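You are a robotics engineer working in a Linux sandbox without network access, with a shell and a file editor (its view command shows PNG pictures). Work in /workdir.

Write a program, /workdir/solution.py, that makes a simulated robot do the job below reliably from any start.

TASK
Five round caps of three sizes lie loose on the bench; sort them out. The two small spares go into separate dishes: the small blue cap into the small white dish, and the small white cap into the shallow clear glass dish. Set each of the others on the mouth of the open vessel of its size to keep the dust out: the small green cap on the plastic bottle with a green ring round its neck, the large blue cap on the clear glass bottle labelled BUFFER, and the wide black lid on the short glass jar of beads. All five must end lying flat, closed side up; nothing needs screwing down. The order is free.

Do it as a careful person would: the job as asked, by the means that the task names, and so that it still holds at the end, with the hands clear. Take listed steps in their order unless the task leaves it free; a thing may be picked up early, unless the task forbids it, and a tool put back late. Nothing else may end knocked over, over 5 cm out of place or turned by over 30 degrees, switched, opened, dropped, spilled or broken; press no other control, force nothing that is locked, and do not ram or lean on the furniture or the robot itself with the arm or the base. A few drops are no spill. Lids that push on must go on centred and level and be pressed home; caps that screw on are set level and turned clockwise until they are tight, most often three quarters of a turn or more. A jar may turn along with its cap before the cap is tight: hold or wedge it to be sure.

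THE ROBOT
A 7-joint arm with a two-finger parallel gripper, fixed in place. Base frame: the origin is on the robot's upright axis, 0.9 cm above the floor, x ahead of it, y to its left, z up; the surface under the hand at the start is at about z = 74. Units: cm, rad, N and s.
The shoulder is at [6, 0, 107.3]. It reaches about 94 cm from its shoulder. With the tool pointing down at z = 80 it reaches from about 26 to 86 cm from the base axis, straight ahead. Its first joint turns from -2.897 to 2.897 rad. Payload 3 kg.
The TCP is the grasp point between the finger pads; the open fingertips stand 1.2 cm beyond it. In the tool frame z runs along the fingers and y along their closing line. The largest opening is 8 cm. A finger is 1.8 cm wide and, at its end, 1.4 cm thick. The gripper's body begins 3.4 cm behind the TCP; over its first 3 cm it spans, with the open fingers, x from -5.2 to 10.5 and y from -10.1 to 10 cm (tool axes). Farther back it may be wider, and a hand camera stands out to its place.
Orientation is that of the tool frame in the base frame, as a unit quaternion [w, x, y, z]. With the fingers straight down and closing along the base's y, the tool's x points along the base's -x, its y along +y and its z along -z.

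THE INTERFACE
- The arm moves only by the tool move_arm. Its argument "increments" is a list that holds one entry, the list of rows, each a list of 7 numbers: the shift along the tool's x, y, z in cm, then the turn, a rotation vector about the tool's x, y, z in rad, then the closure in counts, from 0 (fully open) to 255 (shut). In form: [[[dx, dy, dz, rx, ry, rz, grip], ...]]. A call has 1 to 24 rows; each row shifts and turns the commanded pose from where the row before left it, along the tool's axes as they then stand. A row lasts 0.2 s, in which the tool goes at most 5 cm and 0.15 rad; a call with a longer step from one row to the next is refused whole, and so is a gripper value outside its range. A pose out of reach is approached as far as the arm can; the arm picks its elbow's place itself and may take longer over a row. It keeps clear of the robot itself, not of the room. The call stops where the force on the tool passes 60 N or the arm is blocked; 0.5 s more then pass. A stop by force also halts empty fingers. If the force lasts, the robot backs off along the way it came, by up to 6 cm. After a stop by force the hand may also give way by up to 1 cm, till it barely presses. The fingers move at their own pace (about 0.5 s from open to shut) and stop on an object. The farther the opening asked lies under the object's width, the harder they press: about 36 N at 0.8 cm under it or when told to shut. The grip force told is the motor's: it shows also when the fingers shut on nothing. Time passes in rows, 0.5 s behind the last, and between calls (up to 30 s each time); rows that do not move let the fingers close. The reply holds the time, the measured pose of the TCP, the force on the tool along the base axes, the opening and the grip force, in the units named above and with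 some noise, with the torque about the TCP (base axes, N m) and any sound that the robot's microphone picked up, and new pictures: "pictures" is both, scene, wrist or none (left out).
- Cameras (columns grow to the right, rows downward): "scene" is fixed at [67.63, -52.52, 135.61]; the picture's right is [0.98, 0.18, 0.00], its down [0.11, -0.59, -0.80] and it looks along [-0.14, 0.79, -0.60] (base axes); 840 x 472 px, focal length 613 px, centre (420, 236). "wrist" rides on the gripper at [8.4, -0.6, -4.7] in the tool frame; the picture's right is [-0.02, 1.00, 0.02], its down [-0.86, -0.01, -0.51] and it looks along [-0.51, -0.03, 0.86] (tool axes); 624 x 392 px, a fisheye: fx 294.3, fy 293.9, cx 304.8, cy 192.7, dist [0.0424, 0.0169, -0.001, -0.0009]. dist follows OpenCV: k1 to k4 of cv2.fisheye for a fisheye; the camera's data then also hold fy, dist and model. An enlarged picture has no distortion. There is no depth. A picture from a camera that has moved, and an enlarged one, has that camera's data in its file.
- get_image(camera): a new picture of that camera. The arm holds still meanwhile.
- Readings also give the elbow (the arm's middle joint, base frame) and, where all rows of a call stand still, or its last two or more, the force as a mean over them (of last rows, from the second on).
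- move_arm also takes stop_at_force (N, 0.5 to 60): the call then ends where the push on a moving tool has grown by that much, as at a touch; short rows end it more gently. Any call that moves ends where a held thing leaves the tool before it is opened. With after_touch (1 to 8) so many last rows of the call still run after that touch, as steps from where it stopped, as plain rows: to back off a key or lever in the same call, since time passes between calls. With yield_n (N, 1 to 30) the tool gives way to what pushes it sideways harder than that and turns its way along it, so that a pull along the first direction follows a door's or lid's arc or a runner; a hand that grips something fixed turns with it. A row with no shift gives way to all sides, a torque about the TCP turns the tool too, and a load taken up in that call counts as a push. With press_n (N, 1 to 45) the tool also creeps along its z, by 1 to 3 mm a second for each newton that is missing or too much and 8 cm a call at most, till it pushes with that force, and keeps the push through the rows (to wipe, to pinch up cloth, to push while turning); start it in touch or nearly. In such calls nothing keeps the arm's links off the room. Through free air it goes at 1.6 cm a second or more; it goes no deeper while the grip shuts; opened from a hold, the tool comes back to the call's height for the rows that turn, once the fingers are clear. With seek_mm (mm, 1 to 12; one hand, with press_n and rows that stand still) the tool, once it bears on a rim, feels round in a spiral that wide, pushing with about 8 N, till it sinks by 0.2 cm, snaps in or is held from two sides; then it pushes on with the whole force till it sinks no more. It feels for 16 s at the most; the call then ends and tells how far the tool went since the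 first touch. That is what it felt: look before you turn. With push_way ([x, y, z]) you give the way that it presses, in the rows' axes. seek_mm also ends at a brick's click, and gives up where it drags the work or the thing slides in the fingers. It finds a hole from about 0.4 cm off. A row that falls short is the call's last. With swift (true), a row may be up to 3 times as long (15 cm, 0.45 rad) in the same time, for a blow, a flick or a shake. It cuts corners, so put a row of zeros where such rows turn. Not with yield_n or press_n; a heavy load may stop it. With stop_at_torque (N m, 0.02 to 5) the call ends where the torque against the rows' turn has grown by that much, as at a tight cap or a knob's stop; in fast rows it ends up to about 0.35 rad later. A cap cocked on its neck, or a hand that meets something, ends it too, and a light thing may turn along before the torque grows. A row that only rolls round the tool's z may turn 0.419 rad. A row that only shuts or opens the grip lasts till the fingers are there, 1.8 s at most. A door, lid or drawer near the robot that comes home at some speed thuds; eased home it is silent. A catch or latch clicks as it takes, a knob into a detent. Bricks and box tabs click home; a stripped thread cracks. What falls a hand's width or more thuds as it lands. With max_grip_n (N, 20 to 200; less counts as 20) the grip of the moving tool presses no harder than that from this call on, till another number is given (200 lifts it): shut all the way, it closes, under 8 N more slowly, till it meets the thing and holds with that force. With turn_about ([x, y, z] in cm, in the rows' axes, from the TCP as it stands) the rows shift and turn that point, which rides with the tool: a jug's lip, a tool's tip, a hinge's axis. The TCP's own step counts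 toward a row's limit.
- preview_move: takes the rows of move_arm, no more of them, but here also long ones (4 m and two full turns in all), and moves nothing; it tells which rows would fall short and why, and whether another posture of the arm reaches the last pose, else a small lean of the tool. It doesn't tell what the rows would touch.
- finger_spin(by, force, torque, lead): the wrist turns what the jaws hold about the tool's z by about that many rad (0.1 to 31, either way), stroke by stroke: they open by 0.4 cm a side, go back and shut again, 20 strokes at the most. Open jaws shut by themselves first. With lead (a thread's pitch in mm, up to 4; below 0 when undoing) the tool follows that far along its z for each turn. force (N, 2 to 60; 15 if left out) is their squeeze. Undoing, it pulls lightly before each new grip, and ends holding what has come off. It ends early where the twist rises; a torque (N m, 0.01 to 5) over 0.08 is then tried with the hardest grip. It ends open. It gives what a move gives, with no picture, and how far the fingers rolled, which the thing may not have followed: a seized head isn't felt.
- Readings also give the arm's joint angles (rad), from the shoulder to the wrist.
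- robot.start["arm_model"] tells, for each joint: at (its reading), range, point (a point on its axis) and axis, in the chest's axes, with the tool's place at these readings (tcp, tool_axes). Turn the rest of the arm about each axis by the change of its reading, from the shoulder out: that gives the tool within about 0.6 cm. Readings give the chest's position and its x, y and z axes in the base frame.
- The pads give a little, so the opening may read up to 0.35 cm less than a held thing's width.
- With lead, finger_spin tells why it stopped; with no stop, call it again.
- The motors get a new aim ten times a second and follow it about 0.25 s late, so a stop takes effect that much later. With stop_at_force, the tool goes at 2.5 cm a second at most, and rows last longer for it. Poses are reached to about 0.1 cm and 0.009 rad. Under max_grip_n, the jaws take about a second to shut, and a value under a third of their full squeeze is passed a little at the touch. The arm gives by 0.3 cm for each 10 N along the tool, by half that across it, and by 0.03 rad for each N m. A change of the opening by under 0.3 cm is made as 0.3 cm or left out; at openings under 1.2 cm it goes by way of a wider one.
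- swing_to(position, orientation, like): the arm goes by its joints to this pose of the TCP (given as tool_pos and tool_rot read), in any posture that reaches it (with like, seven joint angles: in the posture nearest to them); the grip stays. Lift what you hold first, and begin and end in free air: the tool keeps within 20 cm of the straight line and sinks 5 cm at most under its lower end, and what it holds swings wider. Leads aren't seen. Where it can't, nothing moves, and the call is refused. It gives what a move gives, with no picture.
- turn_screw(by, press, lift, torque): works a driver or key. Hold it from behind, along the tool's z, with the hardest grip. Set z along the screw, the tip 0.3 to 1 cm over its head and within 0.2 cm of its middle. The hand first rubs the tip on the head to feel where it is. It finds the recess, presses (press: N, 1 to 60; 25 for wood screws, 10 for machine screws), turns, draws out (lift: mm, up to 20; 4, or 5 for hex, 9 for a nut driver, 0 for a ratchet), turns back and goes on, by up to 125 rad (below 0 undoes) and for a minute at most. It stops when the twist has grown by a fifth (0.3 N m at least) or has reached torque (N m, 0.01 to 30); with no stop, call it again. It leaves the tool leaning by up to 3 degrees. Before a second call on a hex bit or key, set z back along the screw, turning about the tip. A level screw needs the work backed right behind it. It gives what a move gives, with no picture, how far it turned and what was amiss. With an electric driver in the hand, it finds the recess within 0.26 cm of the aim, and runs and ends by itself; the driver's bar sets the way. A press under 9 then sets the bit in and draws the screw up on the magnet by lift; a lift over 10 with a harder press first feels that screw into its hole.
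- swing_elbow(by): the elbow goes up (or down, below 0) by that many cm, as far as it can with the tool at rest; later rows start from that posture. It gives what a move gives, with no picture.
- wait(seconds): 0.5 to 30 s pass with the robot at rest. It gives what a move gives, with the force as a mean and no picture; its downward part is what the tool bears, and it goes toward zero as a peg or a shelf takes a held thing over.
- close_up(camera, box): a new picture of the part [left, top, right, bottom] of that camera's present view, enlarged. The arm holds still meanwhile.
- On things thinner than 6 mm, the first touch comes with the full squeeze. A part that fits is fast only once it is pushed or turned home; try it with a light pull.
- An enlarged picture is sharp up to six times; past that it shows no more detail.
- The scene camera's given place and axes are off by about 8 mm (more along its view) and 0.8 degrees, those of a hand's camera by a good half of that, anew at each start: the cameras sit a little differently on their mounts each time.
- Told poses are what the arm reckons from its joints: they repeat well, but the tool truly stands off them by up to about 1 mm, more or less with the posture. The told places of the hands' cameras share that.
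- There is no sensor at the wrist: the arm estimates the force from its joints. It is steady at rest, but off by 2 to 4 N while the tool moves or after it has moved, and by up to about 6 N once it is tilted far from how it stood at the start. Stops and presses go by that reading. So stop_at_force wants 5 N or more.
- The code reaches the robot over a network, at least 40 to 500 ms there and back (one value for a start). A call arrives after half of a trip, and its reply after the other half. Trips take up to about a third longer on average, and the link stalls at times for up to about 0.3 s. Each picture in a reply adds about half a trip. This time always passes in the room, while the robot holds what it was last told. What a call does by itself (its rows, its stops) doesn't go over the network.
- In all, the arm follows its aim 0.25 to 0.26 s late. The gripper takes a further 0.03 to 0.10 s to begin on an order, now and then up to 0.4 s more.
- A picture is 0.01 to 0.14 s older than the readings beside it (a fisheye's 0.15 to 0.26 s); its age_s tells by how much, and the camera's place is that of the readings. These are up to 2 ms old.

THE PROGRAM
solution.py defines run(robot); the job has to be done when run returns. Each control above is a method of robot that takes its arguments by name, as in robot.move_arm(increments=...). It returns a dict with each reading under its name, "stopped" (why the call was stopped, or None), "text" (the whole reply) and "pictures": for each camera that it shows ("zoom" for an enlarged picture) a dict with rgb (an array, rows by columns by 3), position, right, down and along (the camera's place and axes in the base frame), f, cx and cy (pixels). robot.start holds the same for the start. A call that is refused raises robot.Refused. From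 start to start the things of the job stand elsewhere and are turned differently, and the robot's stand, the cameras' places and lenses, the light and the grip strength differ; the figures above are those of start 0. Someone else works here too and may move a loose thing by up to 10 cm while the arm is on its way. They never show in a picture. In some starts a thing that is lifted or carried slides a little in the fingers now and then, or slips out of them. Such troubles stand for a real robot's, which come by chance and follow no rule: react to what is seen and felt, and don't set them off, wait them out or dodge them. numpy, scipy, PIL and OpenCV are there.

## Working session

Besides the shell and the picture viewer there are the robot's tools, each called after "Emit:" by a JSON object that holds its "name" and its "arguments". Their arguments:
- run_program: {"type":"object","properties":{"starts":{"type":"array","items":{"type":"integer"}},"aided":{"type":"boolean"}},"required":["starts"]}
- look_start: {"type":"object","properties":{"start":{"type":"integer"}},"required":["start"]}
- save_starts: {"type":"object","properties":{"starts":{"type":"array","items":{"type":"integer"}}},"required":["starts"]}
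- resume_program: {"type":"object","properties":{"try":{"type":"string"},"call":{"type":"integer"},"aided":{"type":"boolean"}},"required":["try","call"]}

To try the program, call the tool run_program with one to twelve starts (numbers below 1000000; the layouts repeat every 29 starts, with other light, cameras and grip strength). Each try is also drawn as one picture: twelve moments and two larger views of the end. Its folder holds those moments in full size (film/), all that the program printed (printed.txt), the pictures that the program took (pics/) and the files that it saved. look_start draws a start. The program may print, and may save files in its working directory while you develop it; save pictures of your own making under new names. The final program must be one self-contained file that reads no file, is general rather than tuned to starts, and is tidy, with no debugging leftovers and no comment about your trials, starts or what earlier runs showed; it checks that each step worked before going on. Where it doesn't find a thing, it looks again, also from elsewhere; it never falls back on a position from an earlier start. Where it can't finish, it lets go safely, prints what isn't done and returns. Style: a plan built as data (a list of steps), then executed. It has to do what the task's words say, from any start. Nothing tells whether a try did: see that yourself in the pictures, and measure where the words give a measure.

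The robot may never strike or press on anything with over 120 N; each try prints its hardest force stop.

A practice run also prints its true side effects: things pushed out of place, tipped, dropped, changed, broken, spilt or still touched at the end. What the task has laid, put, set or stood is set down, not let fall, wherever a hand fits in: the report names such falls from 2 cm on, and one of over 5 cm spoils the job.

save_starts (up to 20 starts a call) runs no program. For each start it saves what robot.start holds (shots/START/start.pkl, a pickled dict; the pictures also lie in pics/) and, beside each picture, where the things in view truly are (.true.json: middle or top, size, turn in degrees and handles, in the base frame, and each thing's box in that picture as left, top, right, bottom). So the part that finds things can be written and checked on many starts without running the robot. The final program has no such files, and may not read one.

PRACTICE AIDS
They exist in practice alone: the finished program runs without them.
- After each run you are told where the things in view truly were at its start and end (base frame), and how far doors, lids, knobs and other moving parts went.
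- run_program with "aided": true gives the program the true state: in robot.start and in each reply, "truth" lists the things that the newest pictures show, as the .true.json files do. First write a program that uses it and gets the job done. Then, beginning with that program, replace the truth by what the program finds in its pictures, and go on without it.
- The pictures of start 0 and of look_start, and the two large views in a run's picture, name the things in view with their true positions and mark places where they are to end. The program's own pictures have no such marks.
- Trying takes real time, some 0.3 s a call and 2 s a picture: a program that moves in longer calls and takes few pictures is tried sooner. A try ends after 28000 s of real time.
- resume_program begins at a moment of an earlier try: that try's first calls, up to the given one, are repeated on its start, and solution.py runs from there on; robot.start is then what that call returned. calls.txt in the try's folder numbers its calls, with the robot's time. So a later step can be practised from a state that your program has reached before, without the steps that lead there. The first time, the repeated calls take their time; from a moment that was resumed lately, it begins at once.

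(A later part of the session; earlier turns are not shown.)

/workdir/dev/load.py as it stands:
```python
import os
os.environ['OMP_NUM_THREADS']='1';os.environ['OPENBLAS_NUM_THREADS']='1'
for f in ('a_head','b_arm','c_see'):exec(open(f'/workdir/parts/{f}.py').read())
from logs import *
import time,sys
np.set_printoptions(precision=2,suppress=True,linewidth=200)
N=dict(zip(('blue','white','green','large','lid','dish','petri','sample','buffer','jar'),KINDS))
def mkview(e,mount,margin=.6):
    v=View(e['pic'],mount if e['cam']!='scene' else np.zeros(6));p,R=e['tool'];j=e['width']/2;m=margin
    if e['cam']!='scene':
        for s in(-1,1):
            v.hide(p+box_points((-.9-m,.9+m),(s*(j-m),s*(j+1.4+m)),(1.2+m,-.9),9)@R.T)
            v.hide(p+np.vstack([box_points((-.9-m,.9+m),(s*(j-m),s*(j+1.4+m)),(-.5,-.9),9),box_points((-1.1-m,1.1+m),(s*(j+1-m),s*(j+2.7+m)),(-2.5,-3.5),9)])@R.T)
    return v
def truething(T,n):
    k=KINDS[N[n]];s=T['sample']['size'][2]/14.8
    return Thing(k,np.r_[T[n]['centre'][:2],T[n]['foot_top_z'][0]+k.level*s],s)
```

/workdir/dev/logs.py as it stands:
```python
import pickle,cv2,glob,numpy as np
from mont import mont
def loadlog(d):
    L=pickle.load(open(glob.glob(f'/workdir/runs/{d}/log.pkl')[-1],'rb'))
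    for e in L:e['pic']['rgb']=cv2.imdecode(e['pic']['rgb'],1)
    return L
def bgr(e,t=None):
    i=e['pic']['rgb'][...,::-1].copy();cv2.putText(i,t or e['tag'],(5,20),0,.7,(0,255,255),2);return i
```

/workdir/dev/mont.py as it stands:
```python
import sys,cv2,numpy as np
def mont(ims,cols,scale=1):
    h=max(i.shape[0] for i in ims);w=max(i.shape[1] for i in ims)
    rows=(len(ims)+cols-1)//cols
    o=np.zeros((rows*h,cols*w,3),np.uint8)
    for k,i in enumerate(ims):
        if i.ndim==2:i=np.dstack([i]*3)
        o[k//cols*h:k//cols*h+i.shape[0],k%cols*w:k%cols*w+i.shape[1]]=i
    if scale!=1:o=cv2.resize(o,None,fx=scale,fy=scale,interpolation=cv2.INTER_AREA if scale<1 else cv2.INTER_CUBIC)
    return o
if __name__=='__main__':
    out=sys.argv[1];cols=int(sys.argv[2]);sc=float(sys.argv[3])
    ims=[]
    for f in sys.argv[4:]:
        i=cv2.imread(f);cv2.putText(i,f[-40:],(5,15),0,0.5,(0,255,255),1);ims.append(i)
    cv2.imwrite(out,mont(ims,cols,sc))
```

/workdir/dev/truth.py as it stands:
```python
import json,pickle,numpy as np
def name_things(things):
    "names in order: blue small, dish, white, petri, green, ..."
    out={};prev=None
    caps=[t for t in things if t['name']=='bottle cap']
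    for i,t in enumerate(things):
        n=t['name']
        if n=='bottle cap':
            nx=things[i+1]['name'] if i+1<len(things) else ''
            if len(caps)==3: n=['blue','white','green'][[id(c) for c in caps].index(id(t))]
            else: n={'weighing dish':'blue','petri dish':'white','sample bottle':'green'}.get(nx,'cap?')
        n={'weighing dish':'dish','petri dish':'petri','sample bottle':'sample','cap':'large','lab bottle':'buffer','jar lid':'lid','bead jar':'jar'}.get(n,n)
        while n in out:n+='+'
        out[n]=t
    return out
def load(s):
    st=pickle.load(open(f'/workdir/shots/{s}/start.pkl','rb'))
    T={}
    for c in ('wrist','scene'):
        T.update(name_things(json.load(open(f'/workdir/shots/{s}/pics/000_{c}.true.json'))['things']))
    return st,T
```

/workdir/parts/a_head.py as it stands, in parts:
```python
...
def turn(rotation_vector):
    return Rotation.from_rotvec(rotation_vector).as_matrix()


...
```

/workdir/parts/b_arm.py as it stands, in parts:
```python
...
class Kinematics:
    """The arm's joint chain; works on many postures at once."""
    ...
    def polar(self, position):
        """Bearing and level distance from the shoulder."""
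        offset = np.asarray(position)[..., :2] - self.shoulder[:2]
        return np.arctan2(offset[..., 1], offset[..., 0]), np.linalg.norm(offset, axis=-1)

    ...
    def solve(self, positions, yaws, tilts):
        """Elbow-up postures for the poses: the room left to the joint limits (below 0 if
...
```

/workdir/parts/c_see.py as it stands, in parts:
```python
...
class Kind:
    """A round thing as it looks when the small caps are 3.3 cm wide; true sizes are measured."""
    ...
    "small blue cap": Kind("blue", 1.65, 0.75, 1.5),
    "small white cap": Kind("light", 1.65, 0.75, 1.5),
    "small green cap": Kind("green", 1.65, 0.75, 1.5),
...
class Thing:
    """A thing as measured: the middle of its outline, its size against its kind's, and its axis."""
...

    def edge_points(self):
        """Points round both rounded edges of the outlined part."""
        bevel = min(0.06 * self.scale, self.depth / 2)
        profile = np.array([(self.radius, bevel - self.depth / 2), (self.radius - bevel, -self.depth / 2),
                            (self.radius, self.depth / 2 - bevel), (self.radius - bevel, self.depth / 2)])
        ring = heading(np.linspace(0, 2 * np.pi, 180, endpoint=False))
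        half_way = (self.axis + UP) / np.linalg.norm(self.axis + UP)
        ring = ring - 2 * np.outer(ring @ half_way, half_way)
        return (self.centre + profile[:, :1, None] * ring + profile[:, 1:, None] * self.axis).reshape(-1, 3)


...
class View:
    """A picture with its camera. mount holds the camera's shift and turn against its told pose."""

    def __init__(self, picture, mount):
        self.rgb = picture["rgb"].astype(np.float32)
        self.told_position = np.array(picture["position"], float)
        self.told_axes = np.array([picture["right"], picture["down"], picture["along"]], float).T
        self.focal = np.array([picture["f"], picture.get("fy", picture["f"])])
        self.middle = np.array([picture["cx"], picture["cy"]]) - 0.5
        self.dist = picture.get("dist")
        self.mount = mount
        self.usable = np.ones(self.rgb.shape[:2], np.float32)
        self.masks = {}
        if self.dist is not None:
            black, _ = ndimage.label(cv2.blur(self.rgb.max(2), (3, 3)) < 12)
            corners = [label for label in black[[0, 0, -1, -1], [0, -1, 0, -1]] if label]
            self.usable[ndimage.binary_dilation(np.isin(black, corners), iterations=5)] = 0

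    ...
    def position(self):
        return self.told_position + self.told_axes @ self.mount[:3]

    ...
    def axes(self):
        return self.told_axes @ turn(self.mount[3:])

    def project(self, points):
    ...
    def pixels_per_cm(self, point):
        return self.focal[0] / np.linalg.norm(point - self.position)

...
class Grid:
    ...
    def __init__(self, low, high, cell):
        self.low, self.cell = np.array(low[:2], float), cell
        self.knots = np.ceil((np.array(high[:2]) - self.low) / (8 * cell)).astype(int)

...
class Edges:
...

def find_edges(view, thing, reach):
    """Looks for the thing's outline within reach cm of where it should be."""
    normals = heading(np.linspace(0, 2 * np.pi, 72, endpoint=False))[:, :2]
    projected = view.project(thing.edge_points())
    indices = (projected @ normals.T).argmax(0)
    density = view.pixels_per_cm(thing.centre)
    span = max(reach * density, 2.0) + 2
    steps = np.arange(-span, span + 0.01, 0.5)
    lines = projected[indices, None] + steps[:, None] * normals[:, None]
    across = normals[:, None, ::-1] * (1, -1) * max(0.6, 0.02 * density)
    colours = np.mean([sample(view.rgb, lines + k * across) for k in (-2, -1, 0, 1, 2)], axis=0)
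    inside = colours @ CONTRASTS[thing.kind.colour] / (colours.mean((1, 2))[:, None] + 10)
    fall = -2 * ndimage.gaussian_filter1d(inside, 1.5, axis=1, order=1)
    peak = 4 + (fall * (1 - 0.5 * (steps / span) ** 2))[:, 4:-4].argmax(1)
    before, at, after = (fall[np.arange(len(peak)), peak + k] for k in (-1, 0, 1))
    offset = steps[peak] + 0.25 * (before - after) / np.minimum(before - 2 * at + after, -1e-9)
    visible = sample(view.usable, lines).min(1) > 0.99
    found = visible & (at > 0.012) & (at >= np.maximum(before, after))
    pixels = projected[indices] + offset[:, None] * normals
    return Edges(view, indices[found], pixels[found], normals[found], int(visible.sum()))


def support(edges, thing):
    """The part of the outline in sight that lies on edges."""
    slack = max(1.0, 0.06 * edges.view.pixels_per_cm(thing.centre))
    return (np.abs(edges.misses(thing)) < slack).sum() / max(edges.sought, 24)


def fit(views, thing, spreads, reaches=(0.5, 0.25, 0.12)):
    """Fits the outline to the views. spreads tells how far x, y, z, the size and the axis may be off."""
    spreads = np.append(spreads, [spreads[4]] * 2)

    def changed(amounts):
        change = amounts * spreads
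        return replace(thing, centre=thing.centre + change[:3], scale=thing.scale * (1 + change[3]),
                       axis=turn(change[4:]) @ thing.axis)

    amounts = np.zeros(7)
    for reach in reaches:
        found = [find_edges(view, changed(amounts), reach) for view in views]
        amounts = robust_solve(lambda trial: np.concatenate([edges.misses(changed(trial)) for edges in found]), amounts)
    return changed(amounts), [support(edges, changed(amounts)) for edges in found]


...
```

View /workdir/start0/pics/000_scene.png

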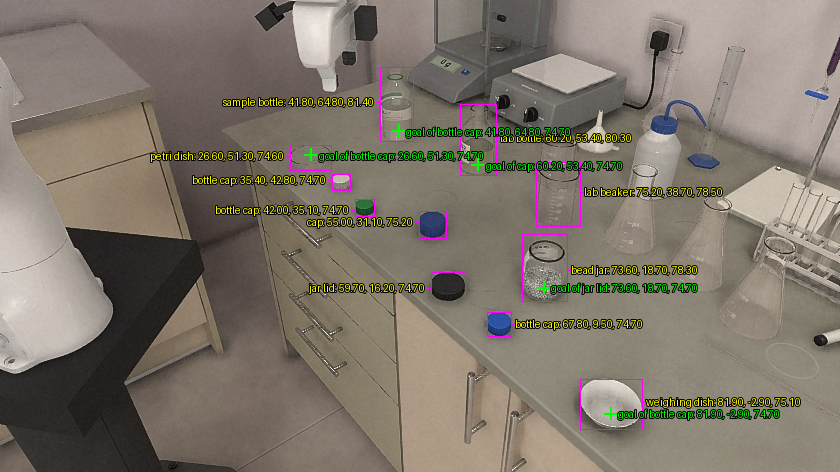

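```bash
cd /workdir/dev && cat > m.py <<'E'
from logs import *
import sys
L=loadlog(sys.argv[1])
print([(i,e['tag'],e['cam']) for i,e in enumerate(L)])
ims=[bgr(e) for e in L if e['tag'] in('inner','outer','roll') or (e['tag']=='start' and e['cam']=='wrist')]
cv2.imwrite('m1.png',mont(ims,3,1))
E
python3 m.py 008_start12
```

```text
[(0, 'start', 'scene'), (1, 'start', 'wrist'), (2, 'inner', 'wrist'), (3, 'inner', 'wrist'), (4, 'inner', 'wrist'), (5, 'inner', 'wrist'), (6, 'inner', 'wrist'), (7, 'outer', 'wrist'), (8, 'outer', 'wrist'), (9, 'outer', 'wrist'), (10, 'outer', 'wrist'), (11, 'outer', 'wrist'), (12, 'roll', 'wrist'), (13, 'roll', 'wrist'), (14, 'roll', 'wrist'), (15, 'pick blue', 'zoom'), (16, 'pick blue', 'zoom'), (17, 'held blue', 'zoom'), (18, 'over dish', 'wrist'), (19, 'target dish', 'zoom'), (20, 'target dish', 'zoom'), (21, 'held blue', 'zoom'), (22, 'done blue', 'zoom'), (23, 'pick white', 'zoom'), (24, 'pick white', 'zoom'), (25, 'held white', 'zoom'), (26, 'over petri', 'wrist'), (27, 'target petri', 'zoom'), (28, 'target petri', 'zoom'), (29, 'held white', 'zoom'), (30, 'done white', 'zoom'), (31, 'pick green', 'zoom'), (32, 'pick green', 'zoom'), (33, 'held green', 'zoom'), (34, 'over sample', 'wrist'), (35, 'target sample', 'zoom'), (36, 'target sample', 'zoom'), (37, 'held green', 'zoom'), (38, 'done green', 'zoom'), (39, 'pick large', 'zoom'), (40, 'pick large', 'zoom'), (41, 'held large', 'zoom'), (42, 'over buffer', 'wrist'), (43, 'target buffer', 'zoom'), (44, 'target buffer', 'zoom'), (45, 'held large', 'zoom'), (46, 'done large', 'zoom'), (47, 'pick lid', 'zoom'), (48, 'pick lid', 'zoom'), (49, 'held lid', 'zoom'), (50, 'over jar', 'wrist'), (51, 'target jar', 'zoom'), (52, 'target jar', 'zoom'), (53, 'held lid', 'zoom'), (54, 'done lid',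 'zoom')]
```

View /workdir/dev/m1.png

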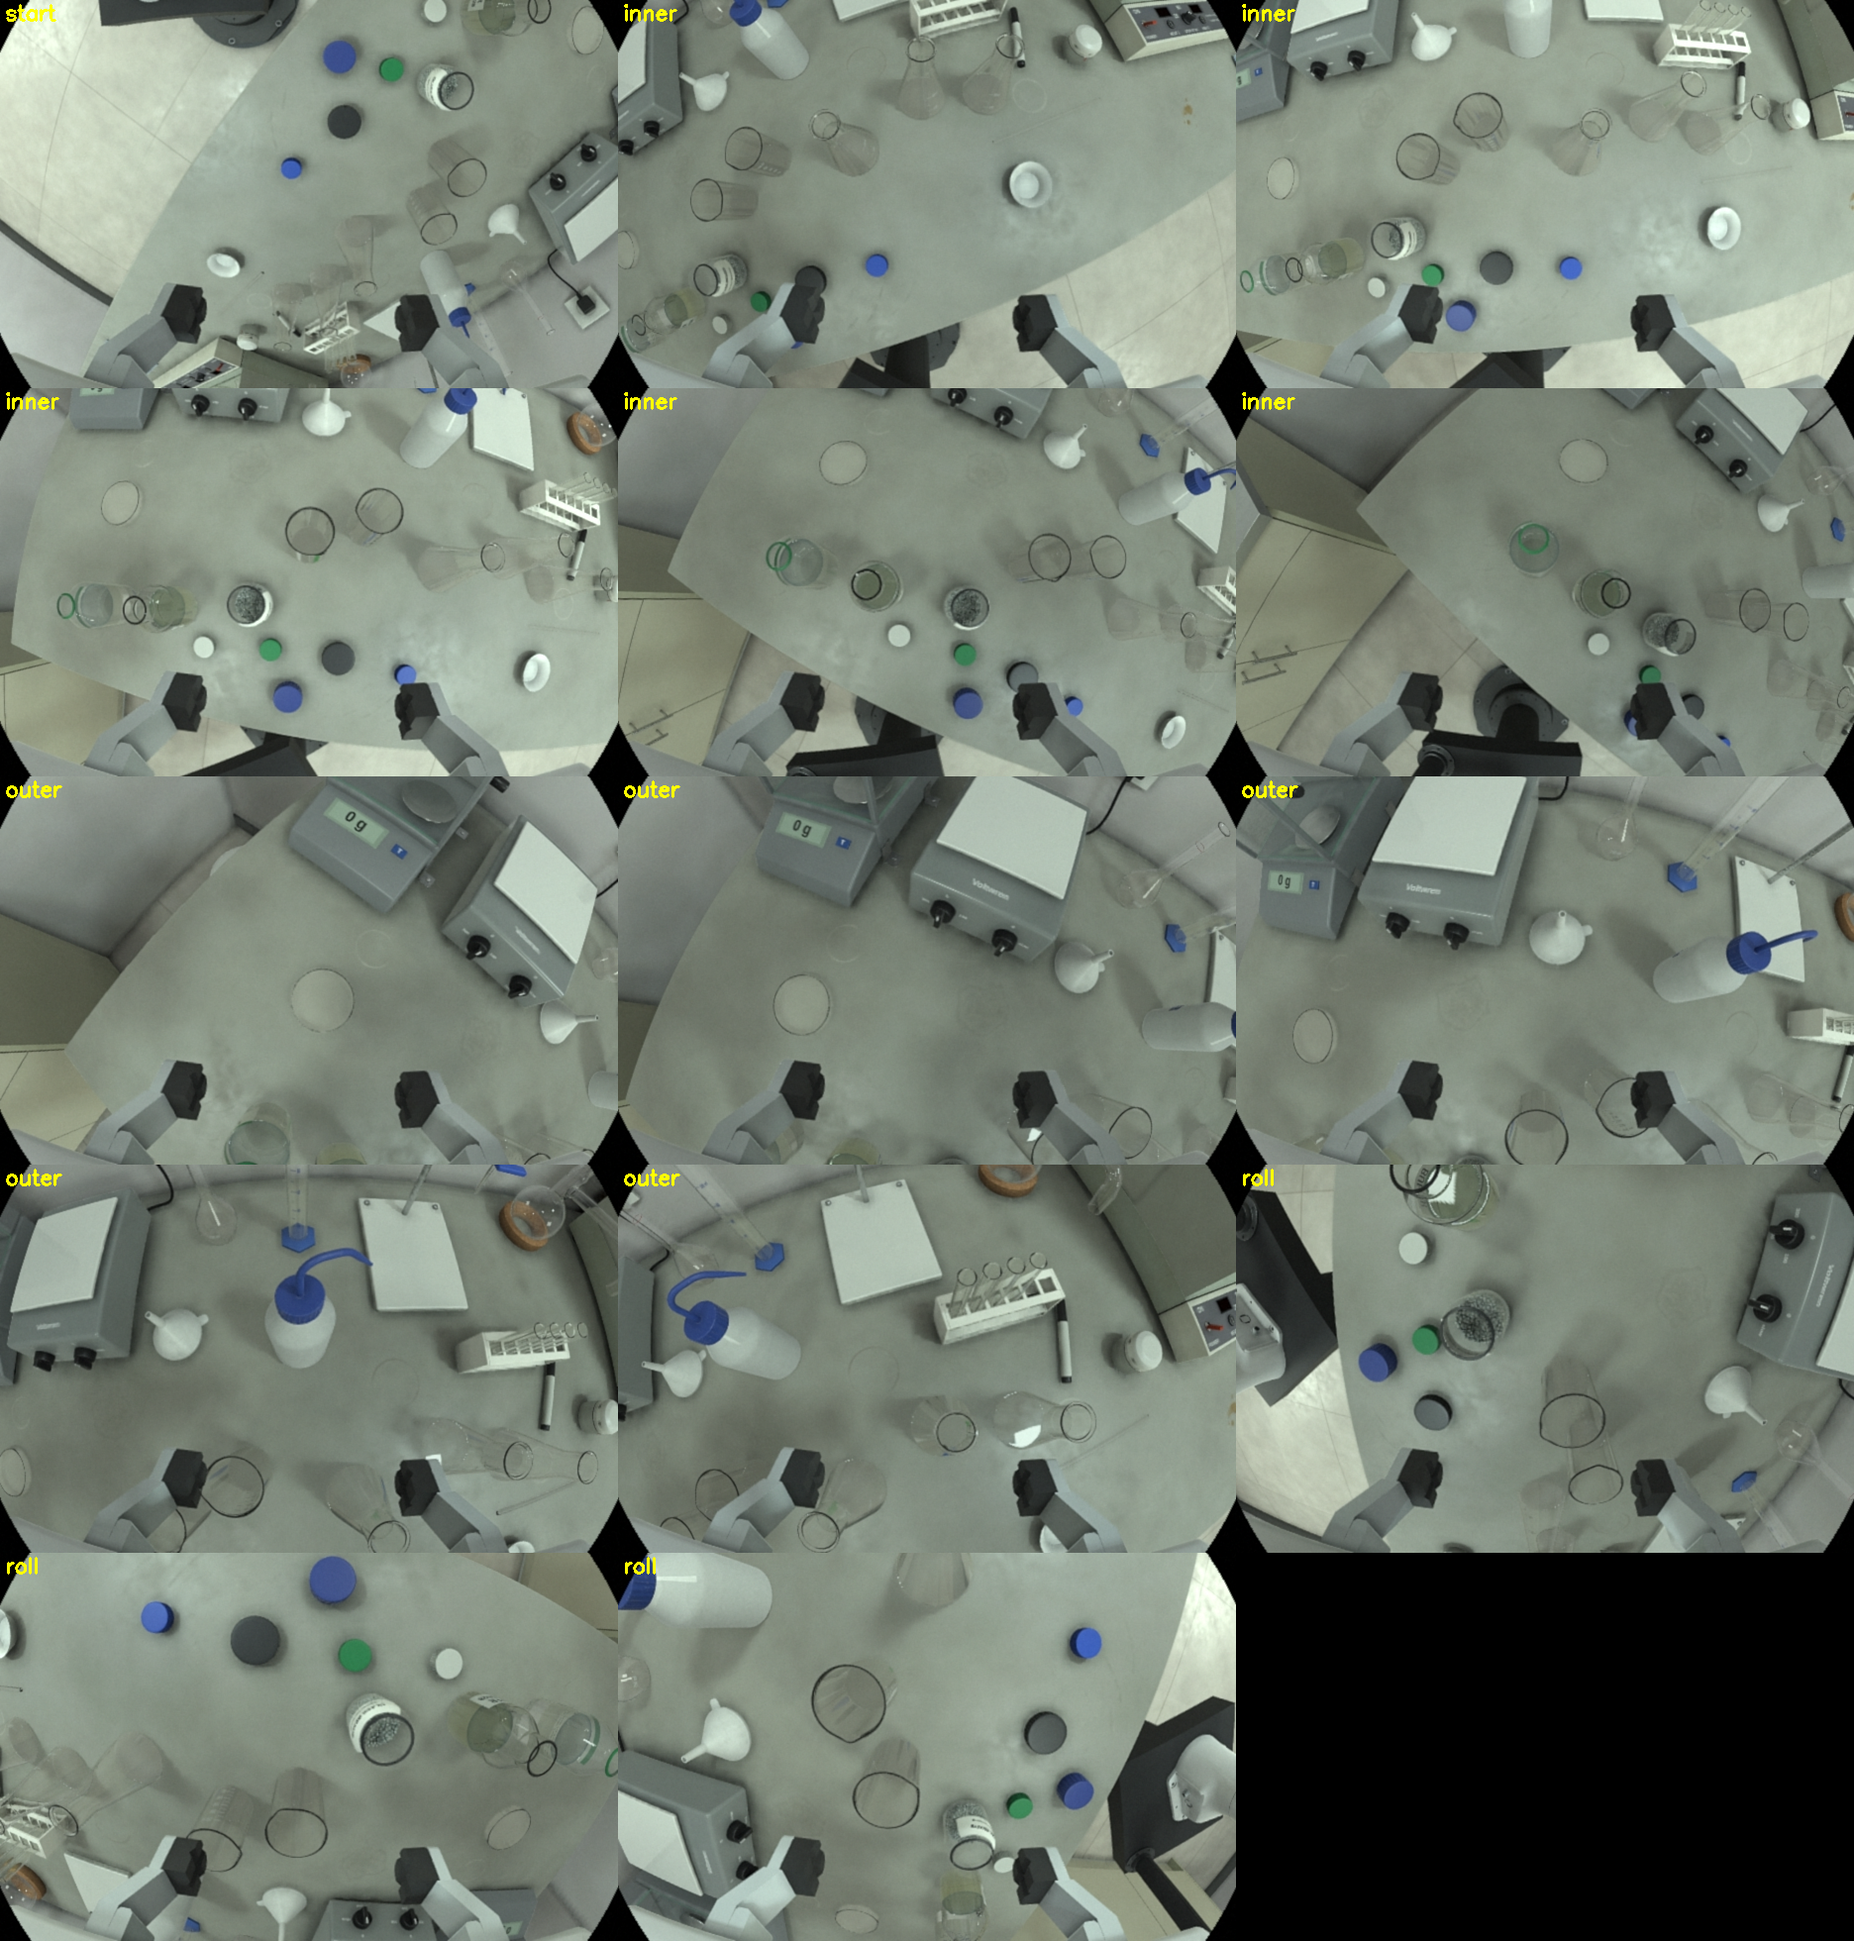

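```bash
cd /workdir/dev && cat > m.py <<'E'
from logs import *
import sys
L=loadlog(sys.argv[1])
ims=[bgr(e) for e in L if e['cam']=='zoom' and e['tag'].split()[0] in sys.argv[2].split(',')]
cv2.imwrite('m1.png',mont(ims,6,.5))
e=L[15];print({k:v for k,v in e['pic'].items() if k!='rgb'},e['tool'],e['T']['blue'])
e=L[14];print({k:v for k,v in e['pic'].items() if k!='rgb'},e['tool'])
E
python3 m.py 008_start12 pick,held,target
```

```text
{'position': array([52.  , 26.87, 98.05]), 'right': array([-0.153 , -0.9881, -0.0184]), 'down': array([-0.8501,  0.1221,  0.5123]), 'along': array([-0.5039,  0.0941, -0.8587]), 'f': 1138.3, 'cx': 281.8, 'cy': 333.9, 'age_s': 0.212} (array([43.68, 28.02, 93.55]), array([[ 9.78378270e-01, -2.06785266e-01,  3.97663974e-03],
       [-2.06785266e-01, -9.78386264e-01, -4.15648777e-04],
       [ 3.97663974e-03, -4.15648777e-04, -9.99992007e-01]])) {'name': 'bottle cap', 'centre': [43.6, 28.0, 83.2], 'size': [3.7, 3.7, 1.7], 'yaw': 8.0, 'tilt': 0, 'foot_top_z': [82.4, 84.1]}
{'position': array([ 51.08,  46.72, 114.17]), 'right': array([-0.4255, -0.9049, -0.0124]), 'down': array([-0.8391,  0.3894,  0.3799]), 'along': array([-0.3389,  0.1721, -0.925 ]), 'f': 271.6, 'cx': 311.8, 'cy': 194.4, 'fy': 271.3, 'dist': array([ 0.0836,  0.0152, -0.0007, -0.0006]), 'model': 'fisheye', 'age_s': 0.225} (array([ 44.09,  49.83, 108.44]), array([[ 0.87002669, -0.47422705,  0.13476744],
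       [-0.46919701, -0.88039665, -0.0689631 ],
       [ 0.15135297, -0.00323274, -0.98847449]]))
```

View /workdir/dev/m1.png

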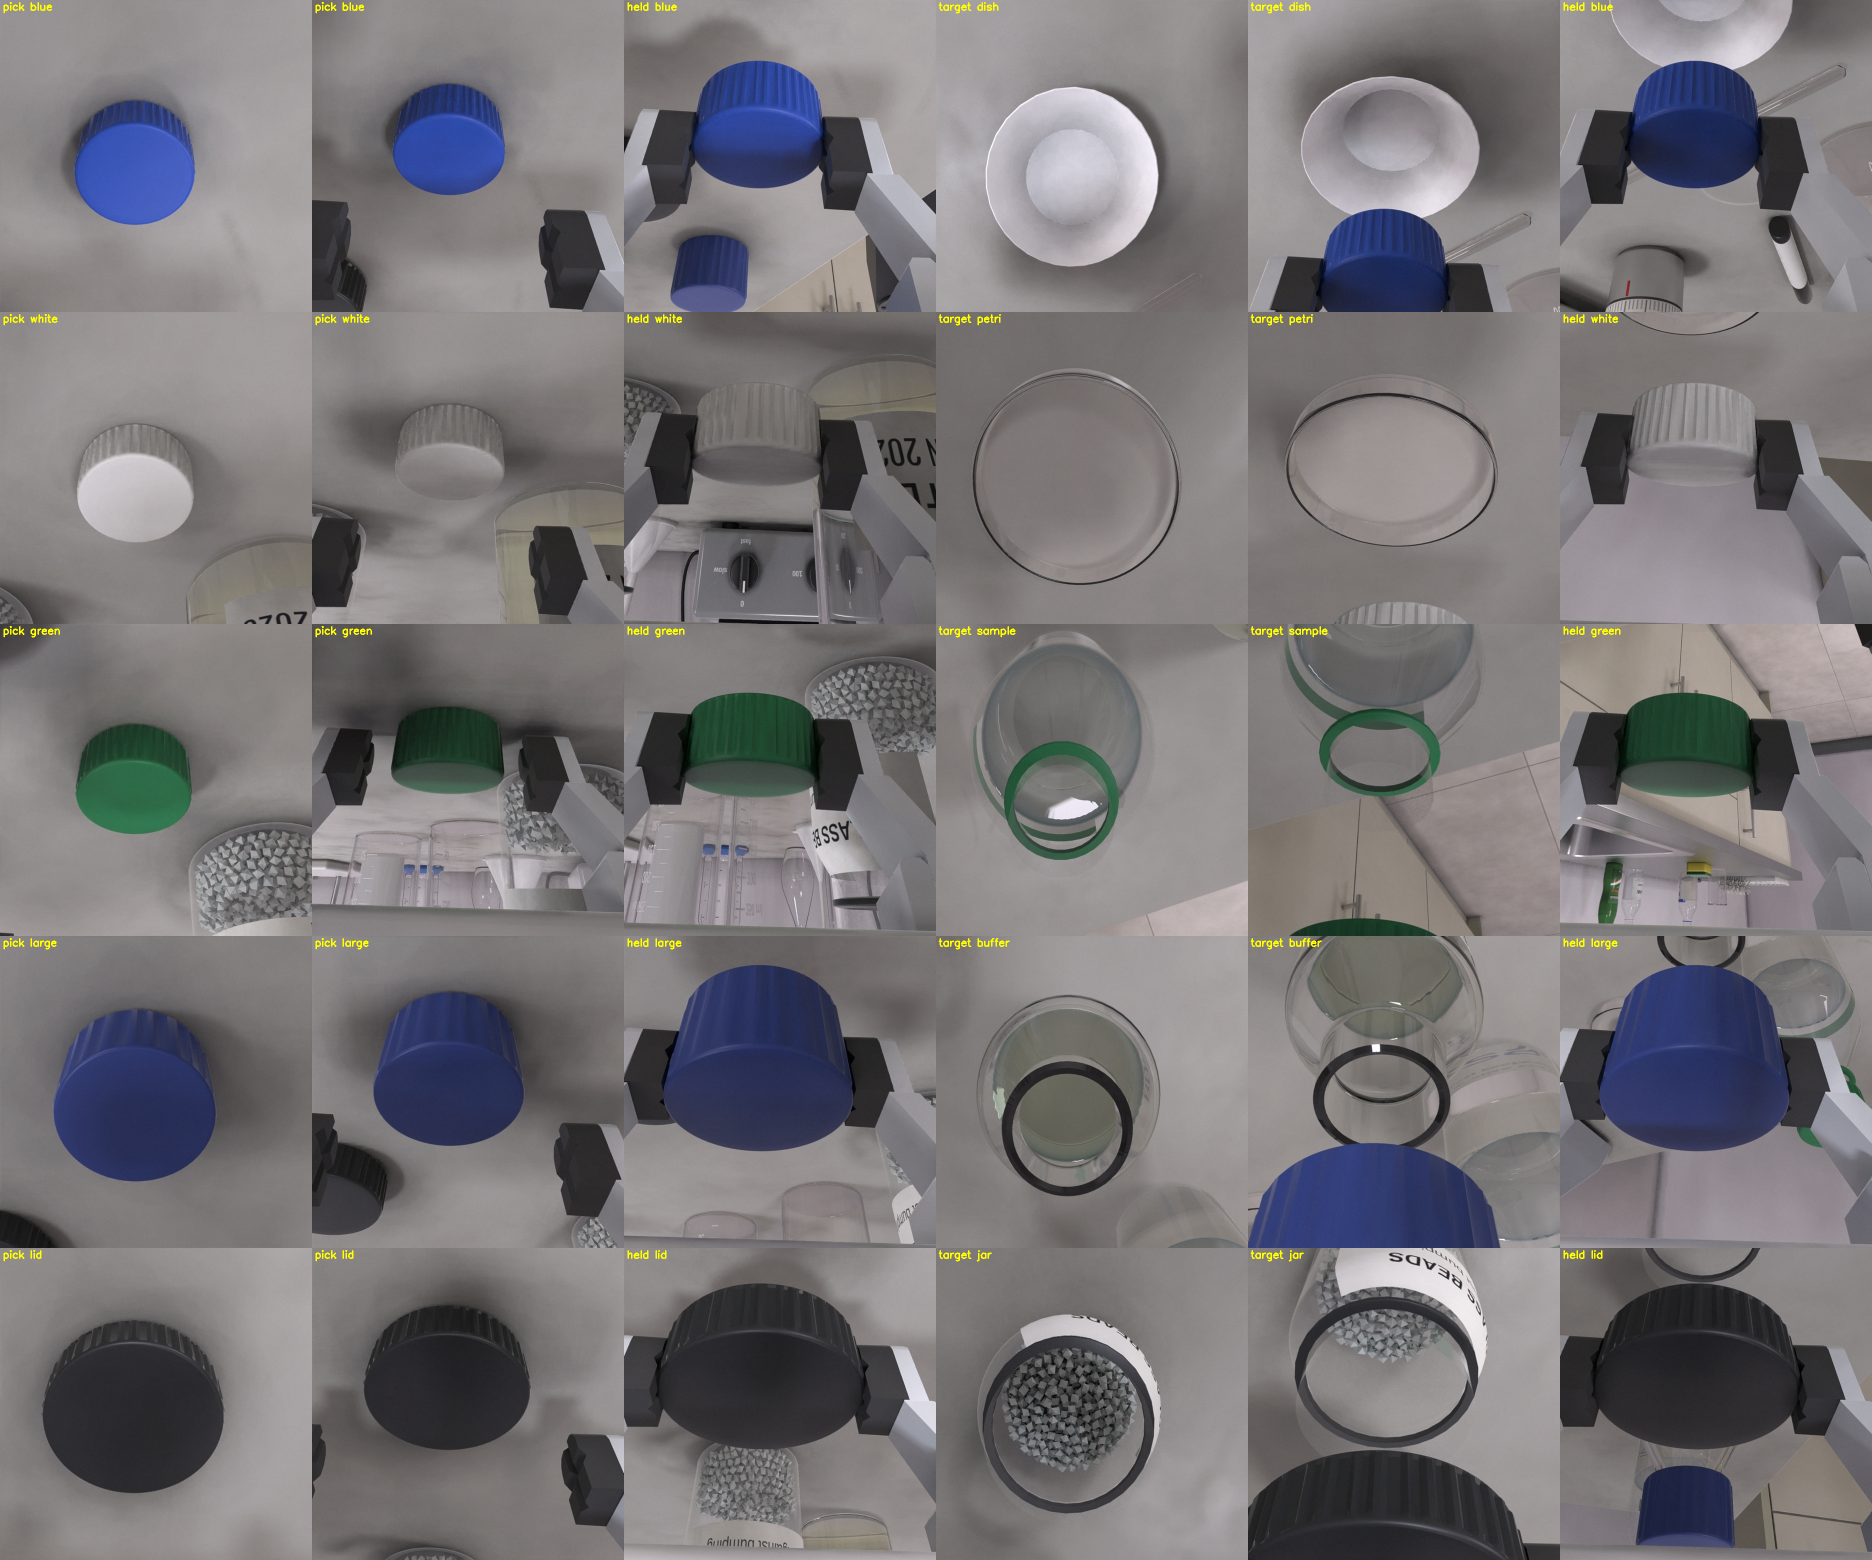

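```bash
cd /workdir/dev && cat > t2.py <<'E'
exec(open('load.py').read())
from truth import load
for s in list(range(32))+[58,59,60,1015,1016,1017]:
    st,T=load(s);K=Kinematics(st);S=st['pictures']['scene'];b=T['green']['foot_top_z'][0]
    z=st['tool_pos'][2]-33
    p=S['position']+S['along']*(z-S['position'][2])/S['along'][2]
    P=np.array([T[n]['centre'] for n in N if n in T]);a,r=K.polar(P);a=np.degrees(a)
    mid=(a.min()+a.max())/2
    print(s,len(P),'mid %.0f half %.0f | lookat %.0f r %.0f| hand %.0f r %.0f h %.0f | caps %.0f..%.0f'%(mid,np.ptp(a)/2,np.degrees(K.polar(p)[0])-mid,K.polar(p)[1],np.degrees(K.polar(st['tool_pos'])[0])-mid,K.polar(st['tool_pos'])[1],st['tool_pos'][2]-b,a[:5].min()-mid,a[:5].max()-mid),'bench %.0f'%b,np.round(r).astype(int))
E
python3 t2.py
```

```text
0 10 mid 33 half 35 | lookat 3 r 57| hand 2 r 45 h 30 | caps -24..23 bench 74 [63 52 50 58 56 76 55 74 76 70]
1 10 mid 42 half 30 | lookat -4 r 55| hand 18 r 53 h 32 | caps -12..21 bench 73 [65 68 66 57 66 65 88 68 90 77]
2 10 mid 4 half 26 | lookat 23 r 48| hand -14 r 35 h 37 | caps -26..20 bench 84 [56 61 57 55 48 60 89 73 72 64]
3 10 mid 53 half 24 | lookat -7 r 58| hand 22 r 41 h 30 | caps -14..19 bench 75 [54 64 61 55 64 66 74 79 72 66]
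4 10 mid -6 half 34 | lookat 8 r 50| hand 12 r 46 h 39 | caps -17..28 bench 76 [57 61 55 51 55 63 68 80 65 65]
5 10 mid 45 half 42 | lookat -8 r 48| hand -59 r 45 h 34 | caps -42..3 bench 84 [60 41 50 44 59 74 57 79 58 69]
6 10 mid 62 half 34 | lookat -5 r 56| hand -2 r 44 h 42 | caps -28..19 bench 86 [54 67 58 54 51 74 71 81 71 70]
7 10 mid 13 half 25 | lookat 9 r 48| hand 23 r 47 h 35 | caps -25..11 bench 76 [62 65 58 55 66 70 88 73 85 77]
8 10 mid 47 half 32 | lookat -5 r 49| hand -33 r 35 h 33 | caps -22..17 bench 85 [59 63 53 56 56 71 65 70 67 64]
9 10 mid 55 half 28 | lookat 8 r 50| hand -39 r 35 h 30 | caps -10..24 bench 77 [53 70 63 62 65 67 82 77 90 67]
10 10 mid 62 half 29 | lookat -1 r 45| hand 23 r 55 h 33 | caps -21..16 bench 86 [71 44 41 52 53 76 55 79 66 66]
11 10 mid 52 half 31 | lookat 8 r 56| hand 34 r 39 h 32 | caps -19..21 bench 76 [62 60 62 55 65 69 78 77 67 72]
12 10 mid 52 half 41 | lookat 17 r 46| hand -1 r 40 h 40 | caps -15..28 bench 82 [47 50 47 39 46 64 82 63 58 56]
13 10 mid 49 half 37 | lookat 5 r 46| hand 49 r 41 h 34 | caps -10..22 bench 76 [49 54 48 58 57 59 75 67 83 44]
14 10 mid 62 half 33 | lookat 2 r 44| hand -19 r 43 h 39 | caps -33..8 bench 84 [63 41 47 45 58 80 69 74 56 69]
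15 10 mid 61 half 31 | lookat -0 r 56| hand 39 r 42 h 33 | caps -19..13 bench 82 [53 65 59 51 52 72 88 92 64 58]
16 10 mid 9 half 37 | lookat 9 r 39| hand 52 r 52 h 30 | caps -13..17 bench 74 [55 63 56 60 61 63 66 89 74 69]
17 10 mid 53 half 41 | lookat 14 r 56| hand 6 r 46 h 35 | caps -18..21 bench 86 [51 65 61 51 50 62 89 58 63 57]
18 10 mid 48 half 35 | lookat -5 r 55| hand -31 r 35 h 35 | caps -24..19 bench 84 [57 53 56 49 53 68 62 78 62 63]
19 10 mid 44 half 39 | lookat 6 r 50| hand 20 r 45 h 34 | caps -16..29 bench 84 [56 66 63 51 57 68 84 65 84 68]
20 10 mid 48 half 34 | lookat 1 r 48| hand -15 r 48 h 32 | caps -11..26 bench 75 [59 59 56 59 51 72 75 85 67 66]
21 10 mid 47 half 41 | lookat 4 r 51| hand 24 r 50 h 29 | caps -16..21 bench 74 [59 58 62 50 59 58 80 80 70 65]
22 10 mid 54 half 36 | lookat 3 r 38| hand 53 r 48 h 31 | caps -19..25 bench 76 [51 59 58 51 58 60 71 80 85 70]
23 10 mid 23 half 31 | lookat 4 r 48| hand 37 r 40 h 39 | caps -25..13 bench 85 [60 51 42 52 51 66 55 65 77 73]
24 10 mid 51 half 37 | lookat 3 r 48| hand -44 r 50 h 36 | caps -28..29 bench 84 [47 55 51 41 43 55 78 82 60 62]
25 10 mid 50 half 25 | lookat 11 r 53| hand 57 r 43 h 37 | caps -6..24 bench 78 [63 67 69 59 65 69 85 92 78 72]
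26 10 mid 35 half 32 | lookat -5 r 50| hand -46 r 34 h 40 | caps -18..21 bench 84 [69 45 46 57 59 75 64 79 67 69]
27 10 mid 46 half 39 | lookat 2 r 46| hand -20 r 44 h 34 | caps -24..26 bench 84 [43 41 43 40 44 56 49 77 48 55]
28 10 mid 55 half 26 | lookat -3 r 44| hand -44 r 43 h 33 | caps -17..26 bench 77 [54 66 66 59 60 72 82 75 75 74]
29 10 mid 33 half 35 | lookat -11 r 50| hand 2 r 45 h 38 | caps -24..23 bench 74 [63 52 50 58 56 76 55 74 76 70]
30 10 mid 42 half 30 | lookat 20 r 54| hand 45 r 44 h 29 | caps -12..21 bench 73 [65 68 66 57 66 65 88 68 90 77]
31 10 mid 4 half 26 | lookat 4 r 62| hand -21 r 39 h 40 | caps -26..20 bench 84 [56 61 57 55 48 60 89 73 72 64]
58 10 mid 33 half 35 | lookat -7 r 52| hand 15 r 46 h 30 | caps -24..23 bench 74 [63 52 50 58 56 76 55 74 76 70]
59 10 mid 42 half 30 | lookat 6 r 47| hand -25 r 36 h 28 | caps -12..21 bench 73 [65 68 66 57 66 65 88 68 90 77]
60 10 mid 4 half 26 | lookat -5 r 72| hand 1 r 50 h 32 | caps -26..20 bench 84 [56 61 57 55 48 60 89 73 72 64]
1015 10 mid 33 half 35 | lookat -0 r 54| hand 29 r 53 h 34 | caps -24..23 bench 74 [63 52 50 58 56 76 55 74 76 70]
1016 10 mid 42 half 30 | lookat -2 r 55| hand -9 r 43 h 31 | caps -12..21 bench 73 [65 68 66 57 66 65 88 68 90 77]
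1017 10 mid 4 half 26 | lookat 2 r 65| hand 3 r 39 h 35 | caps -26..20 bench 84 [56 61 57 55 48 60 89 73 72 64]
```

```bash
cd /workdir && python3 - <<'E'
s=open('parts/c_see.py').read()
s=s.replace('''    def __init__(self, picture, mount):
        self.rgb''','''    def __init__(self, picture, tool, mount):
        self.rgb''').replace('''        self.mount = mount
''','''        self.tool, self.mount = tool, mount
''').replace("self.told_position + self.told_axes @ self.mount[:3]","self.told_position + self.tool @ self.mount[:3]").replace("self.told_axes @ turn(self.mount[3:])","turn(self.tool @ self.mount[3:]) @ self.told_axes")
s=s.replace('''Kind("light", 1.65, 0.75, 1.5)''','''Kind("light", 1.6, 1.5)''')
s=s.replace('''    def edge_points(self):''','''    def changed(self, change):
        """The thing after a shift (3 numbers), a growth (1) and a turn (3)."""
        return Thing(self.kind, self.centre + change[:3], self.scale * (1 + change[3]), turn(change[4:]) @ self.axis)

    def edge_points(self):''')
i=s.index('def find_edges')
s=s[:i].rstrip()+'''

    def slopes(self, thing):
        """How the misses follow a change of the thing, and how a change of the camera's mount."""
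        points = thing.edge_points()[self.indices]
        pixels = self.view.project(points + 0.01 * np.eye(4, 3, -1)[:, None])
        shift = ((pixels[1:] - pixels[0]) * self.normals).sum(2).T / 0.01
        spoke, ray = points - thing.centre, points - self.view.position
        return (np.column_stack([shift, (shift * spoke).sum(1), np.cross(spoke, shift)]),
                -np.hstack([shift @ self.view.tool, np.cross(ray, shift) @ self.view.tool]))


'''+s[i:]
i=s.index('def fit(')
s=s[:i]+'''def fit_all(sightings, spreads, reaches, mount_spreads=(0,) * 6):
    """Fits things, each given with its views, and corrects the views' common mount along with them.

    The spreads tell how far each unknown may be off. Gives each thing with its support in each view.
    """
    things = [thing for thing, _ in sightings]
    spreads = np.concatenate([mount_spreads, np.tile(spreads, len(things))])
    total = np.zeros(len(spreads))
    for reach in reaches:
        found = [[find_edges(view, thing, reach) for view in views] for thing, (_, views) in zip(things, sightings)]
        misses, slopes = [], []
        for index, thing in enumerate(things):
            for edges in found[index]:
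                rows = np.zeros((len(edges.indices), len(spreads)))
                rows[:, 6 + 7 * index:13 + 7 * index], rows[:, :6] = edges.slopes(thing)
                blur = 0.5 + 0.01 * edges.view.pixels_per_cm(thing.centre)
                misses.append(edges.misses(thing) / blur)
                slopes.append(rows * spreads / blur)
        step = robust_step(np.concatenate(misses), np.vstack(slopes), total)
        total += step
        sightings[0][1][0].mount += (step * spreads)[:6]
        things = [thing.changed(change) for thing, change in zip(things, (step * spreads)[6:].reshape(-1, 7))]
    return [(thing, np.array([support(edges, thing) for edges in each])) for thing, each in zip(things, found)]


def fit(thing, views, spreads, reaches=(0.5, 0.25, 0.12)):
    return fit_all([(thing, views)], spreads, reaches)[0]


def robust_step(misses, slopes, gone):
    """The step that brings the misses toward zero in spite of outliers, and keeps gone + step small."""
    step = np.zeros(len(gone))
    for _ in range(10 if len(misses) else 0):
        errors = np.abs(misses + slopes @ step)
        usual = max(0.7, 2 * np.median(errors))
        weighted = slopes.T / (1 + (errors / usual) ** 2) ** 2 / (4 * usual ** 2)
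        step = -np.linalg.solve(weighted @ slopes + np.eye(len(gone)), weighted @ misses + gone)
    return step
'''
open('parts/c_see.py','w').write(s)
s=open('dev/load.py').read()
s=s.replace("View(e['pic'],mount if","View(e['pic'],e['tool'][1],mount if")
open('dev/load.py','w').write(s)
E
cd dev; cat > t3.py <<'E'
exec(open('load.py').read())
MS=(.4,.4,.4,.008,.008,.008)
for d in ['008_start%d'%k for k in(9,12,13,15,20,25)]:
    L=loadlog(d);T=L[0]['T'];T.update(L[1]['T'])
    b=T['green']['foot_top_z'][0];s=T['sample']['size'][2]/14.8
    for zoom in(0,1):
        mount=np.zeros(6)
        V=[mkview(e,mount) for e in L if e['tag'] in('inner','outer','roll') or (e['tag']=='start' and e['cam']=='wrist')]
        S=[]
        for n in N:
            Z=[mkview(e,mount) for e in L if e['tag']=='pick '+n]+[mkview(e,mount) for e in L if e['tag']=='target '+n][:1]
            S.append((truething(T,n),V+(Z if zoom else [])))
        t0=time.time()
        R=fit_all(S,(1,1,.5,.05,0,0,0),(.7,.5,.3,.2,.12),MS)
        print(d,zoom,'mount',mount[:3],np.degrees(mount[3:]),round(time.time()-t0,1))
    for n,(t,sup) in zip(N,R):
        print('   %7s'%n,t.centre[:2]-T[n]['centre'][:2],'level %.2f r %.3f'%((t.centre[2]-b)/s,t.radius/s),' '.join('%d'%min(9,x*10) for x in sup))
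E
python3 t3.py
```

```text
008_start9 0 mount [ 0.86  0.15 -0.27] [-0.29 -0.2  -0.38] 0.6
008_start9 1 mount [ 0.86  0.09 -0.24] [-0.34 -0.22 -0.42] 0.7
      blue [ 0.03 -0.02] level 0.83 r 1.630 9 8 9 7 9 9 0 0 0 0 0 8 8 7 6 6
     white [0.02 0.03] level 1.49 r 1.661 0 9 9 9 9 9 0 9 0 9 0 9 9 9 9 9
     green [0.01 0.03] level 0.81 r 1.615 0 8 7 8 7 9 0 6 5 0 0 6 8 9 5 4
     large [-0.01  0.04] level 1.28 r 2.179 8 8 8 9 8 8 0 0 8 2 0 9 9 9 9 8
       lid [0.01 0.05] level 0.72 r 2.518 9 9 9 9 9 9 0 0 9 9 0 9 9 9 8 9
      dish [-0.01 -0.06] level 2.08 r 3.574 9 9 9 9 0 0 0 0 0 0 9 0 9 0 7
     petri [-0.04 -0.07] level 1.19 r 4.196 0 0 9 9 9 8 9 9 9 7 0 6 8 9 3
    sample [-0.01 -0.05] level 13.28 r 1.676 0 0 9 9 9 8 8 9 9 9 0 9 7 0 9
    buffer [ 0.04 -0.01] level 12.76 r 1.732 0 0 8 0 0 1 8 9 9 9 0 8 0 9 9
       jar [0.04 0.04] level 7.27 r 2.541 9 8 9 8 8 0 0 0 0 9 4 9 9 9 8
008_start12 0 mount [ 0.76  0.55 -0.82] [-0.5   0.08  0.37] 0.5
008_start12 1 mount [ 0.65  0.48 -0.82] [-0.55  0.17  0.24] 0.6
      blue [-0.1   0.04] level 0.67 r 1.668 5 6 7 0 0 0 0 0 0 0 0 0 7 7 9 9
     white [0.04 0.09] level 1.43 r 1.655 8 0 2 9 9 7 0 0 0 0 0 9 9 9 8 6
     green [0.01 0.02] level 0.79 r 1.588 7 0 0 8 8 0 0 0 0 0 0 5 8 7 4 6
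     large [-0.01  0.03] level 1.18 r 2.198 9 0 9 6 7 5 0 0 0 0 0 8 5 9 9 9
       lid [-0.01  0.11] level 0.59 r 2.534 9 0 9 9 9 0 0 0 0 0 0 7 9 9 8 9
      dish [0.01 0.05] level 1.88 r 3.582 9 9 9 9 9 0 0 0 0 0 0 0 7 0 9
     petri [-0.03  0.14] level 1.02 r 4.257 8 9 7 9 9 8 6 8 9 9 0 0 3 6 2
    sample [-0.09  0.03] level 13.14 r 1.680 0 0 8 9 8 9 0 0 0 0 0 0 3 0 9
    buffer [-0.02  0.01] level 12.68 r 1.732 9 9 9 9 9 8 0 0 0 0 0 7 5 0 9
       jar [-0.07  0.  ] level 7.14 r 2.545 8 8 7 9 9 9 0 0 0 0 0 9 7 8 9
008_start13 0 mount [-0.19 -0.14  0.51] [-0.45  0.   -0.33] 0.6
008_start13 1 mount [-0.16 -0.17  0.46] [-0.46 -0.02 -0.36] 0.7
      blue [0.05 0.  ] level 0.83 r 1.664 8 7 8 4 8 9 0 0 0 0 0 4 6 7 9 9
     white [0.1  0.11] level 1.53 r 1.665 9 9 9 9 9 9 0 0 0 0 0 8 9 9 8 9
     green [0.09 0.05] level 0.77 r 1.642 7 6 0 6 6 0 0 0 0 0 0 7 9 8 6 7
     large [0.08 0.11] level 1.31 r 2.185 9 9 8 9 8 8 0 0 8 7 0 9 9 9 7 5
       lid [0.09 0.13] level 0.76 r 2.537 9 9 9 9 9 9 0 0 1 9 3 9 9 9 9 9
      dish [ 0.16 -0.01] level 2.09 r 3.573 0 9 9 9 9 0 0 0 0 0 0 9 9 0 9
     petri [0.03 0.14] level 1.25 r 4.223 7 9 8 9 9 9 8 9 9 9 0 0 9 8 3
    sample [0.04 0.05] level 13.38 r 1.678 0 9 9 9 9 0 0 0 9 0 5 9 8 9 9
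    buffer [0.09 0.04] level 12.85 r 1.727 0 0 7 0 0 0 0 9 9 9 0 9 8 9 8
       jar [0.13 0.14] level 7.35 r 2.545 8 0 9 8 0 0 0 0 0 0 0 7 9 8 9
008_start15 0 mount [0.25 0.3  0.71] [-0.29 -0.01  0.09] 0.6
008_start15 1 mount [0.27 0.27 0.75] [-0.32 -0.06  0.07] 0.7
      blue [-0.01  0.07] level 0.69 r 1.638 9 4 9 7 9 9 0 0 0 0 0 9 8 7 9 8
     white [-0.04 -0.01] level 1.35 r 1.662 9 3 9 9 9 9 0 9 9 0 0 9 9 8 8 9
     green [0.   0.04] level 0.67 r 1.630 8 3 7 9 6 7 0 6 6 0 0 7 8 8 6 6
     large [-0.01 -0.02] level 1.11 r 2.183 9 4 7 6 8 9 0 0 0 0 0 9 8 9 9 2
       lid [0.02 0.  ] level 0.63 r 2.523 9 2 9 9 9 9 0 0 0 0 0 9 9 9 9 8
      dish [0.02 0.05] level 1.98 r 3.537 7 2 9 9 7 6 0 9 6 0 5 8 6 0 9
     petri [-0.01  0.06] level 1.02 r 4.198 9 0 0 7 7 0 8 9 9 0 0 0 9 9 3
    sample [ 0.06 -0.02] level 13.06 r 1.687 8 0 0 0 0 0 3 9 8 9 0 0 0 9 9
    buffer [-0.    0.02] level 12.62 r 1.717 8 3 9 9 9 9 0 0 9 5 2 9 9 9 3
       jar [ 0.09 -0.09] level 7.06 r 2.552 9 8 5 9 9 7 0 0 0 0 0 9 9 0 9
008_start20 0 mount [-0.   -0.04  0.18] [-0.31  0.13  0.05] 0.6
008_start20 1 mount [-0.21 -0.05  0.27] [-0.36  0.4   0.06] 0.7
      blue [-0.04 -0.04] level 1.12 r 1.624 8 4 9 5 7 9 0 0 0 0 0 7 7 1
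     white [-0.01  0.01] level 1.69 r 1.658 0 7 9 9 8 9 0 0 0 0 0 3 9 1 2 2
     green [-0.08  0.  ] level 1.04 r 1.624 8 5 6 9 6 7 0 0 0 0 0 2 9 1 5 4
     large [ 0.01 -0.  ] level 1.62 r 2.198 8 4 8 6 8 8 0 0 0 0 0 9 7 1 9 9
       lid [-0.02  0.  ] level 1.02 r 2.538 9 5 9 9 9 9 0 0 0 0 0 9 9 2 9 9
      dish [-0.13  0.03] level 2.44 r 3.583 9 3 9 9 1 0 0 0 9 9 9 0 7 0
     petri [ 0.17 -0.04] level 1.45 r 4.112 0 0 5 5 4 3 7 8 6 3 0 0 5 0 9
    sample [-0.04 -0.13] level 13.53 r 1.680 0 0 0 8 0 9 2 9 9 0 0 2 0 0 9
    buffer [ 0.02 -0.04] level 13.07 r 1.724 8 0 9 9 9 9 0 7 0 0 0 4 9 2 4
       jar [-0.05 -0.02] level 7.50 r 2.561 8 5 8 8 9 0 0 0 0 9 0 8 8 2 9
008_start25 0 mount [-0.51 -0.4  -0.2 ] [0.24 0.14 0.07] 0.6
008_start25 1 mount [-0.51 -0.43 -0.17] [0.25 0.11 0.02] 0.7
      blue [ 0.15 -0.05] level 0.84 r 1.612 7 9 6 3 9 8 0 0 0 4 4 8 8 7 4 4
     white [ 0.06 -0.01] level 1.49 r 1.660 9 3 9 8 9 9 0 9 0 0 1 9 8 8 9 9
     green [ 0.12 -0.07] level 0.77 r 1.601 7 5 7 3 7 7 0 0 6 0 3 7 9 8 3 2
     large [ 0.08 -0.05] level 1.21 r 2.188 9 6 7 7 8 9 0 0 6 0 0 8 8 8 9 7
       lid [ 0.06 -0.  ] level 0.71 r 2.521 9 6 8 4 9 9 0 0 8 6 0 9 9 9 8 8
      dish [ 0.07 -0.08] level 2.11 r 3.553 9 6 8 8 9 9 0 0 7 0 9 0 8 0 9
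     petri [ 0.02 -0.09] level 1.21 r 4.235 6 3 8 7 8 8 5 6 5 4 0 8 0 0 0
    sample [ 0.09 -0.01] level 13.22 r 1.681 0 0 0 0 0 0 0 9 7 3 0 8 0 9 9
    buffer [ 0.11 -0.02] level 12.75 r 1.738 0 6 3 2 9 0 0 9 9 5 6 0 9 9 2
       jar [ 0.11 -0.09] level 7.21 r 2.545 7 8 3 2 8 9 0 9 0 8 5 8 0 8 9
```

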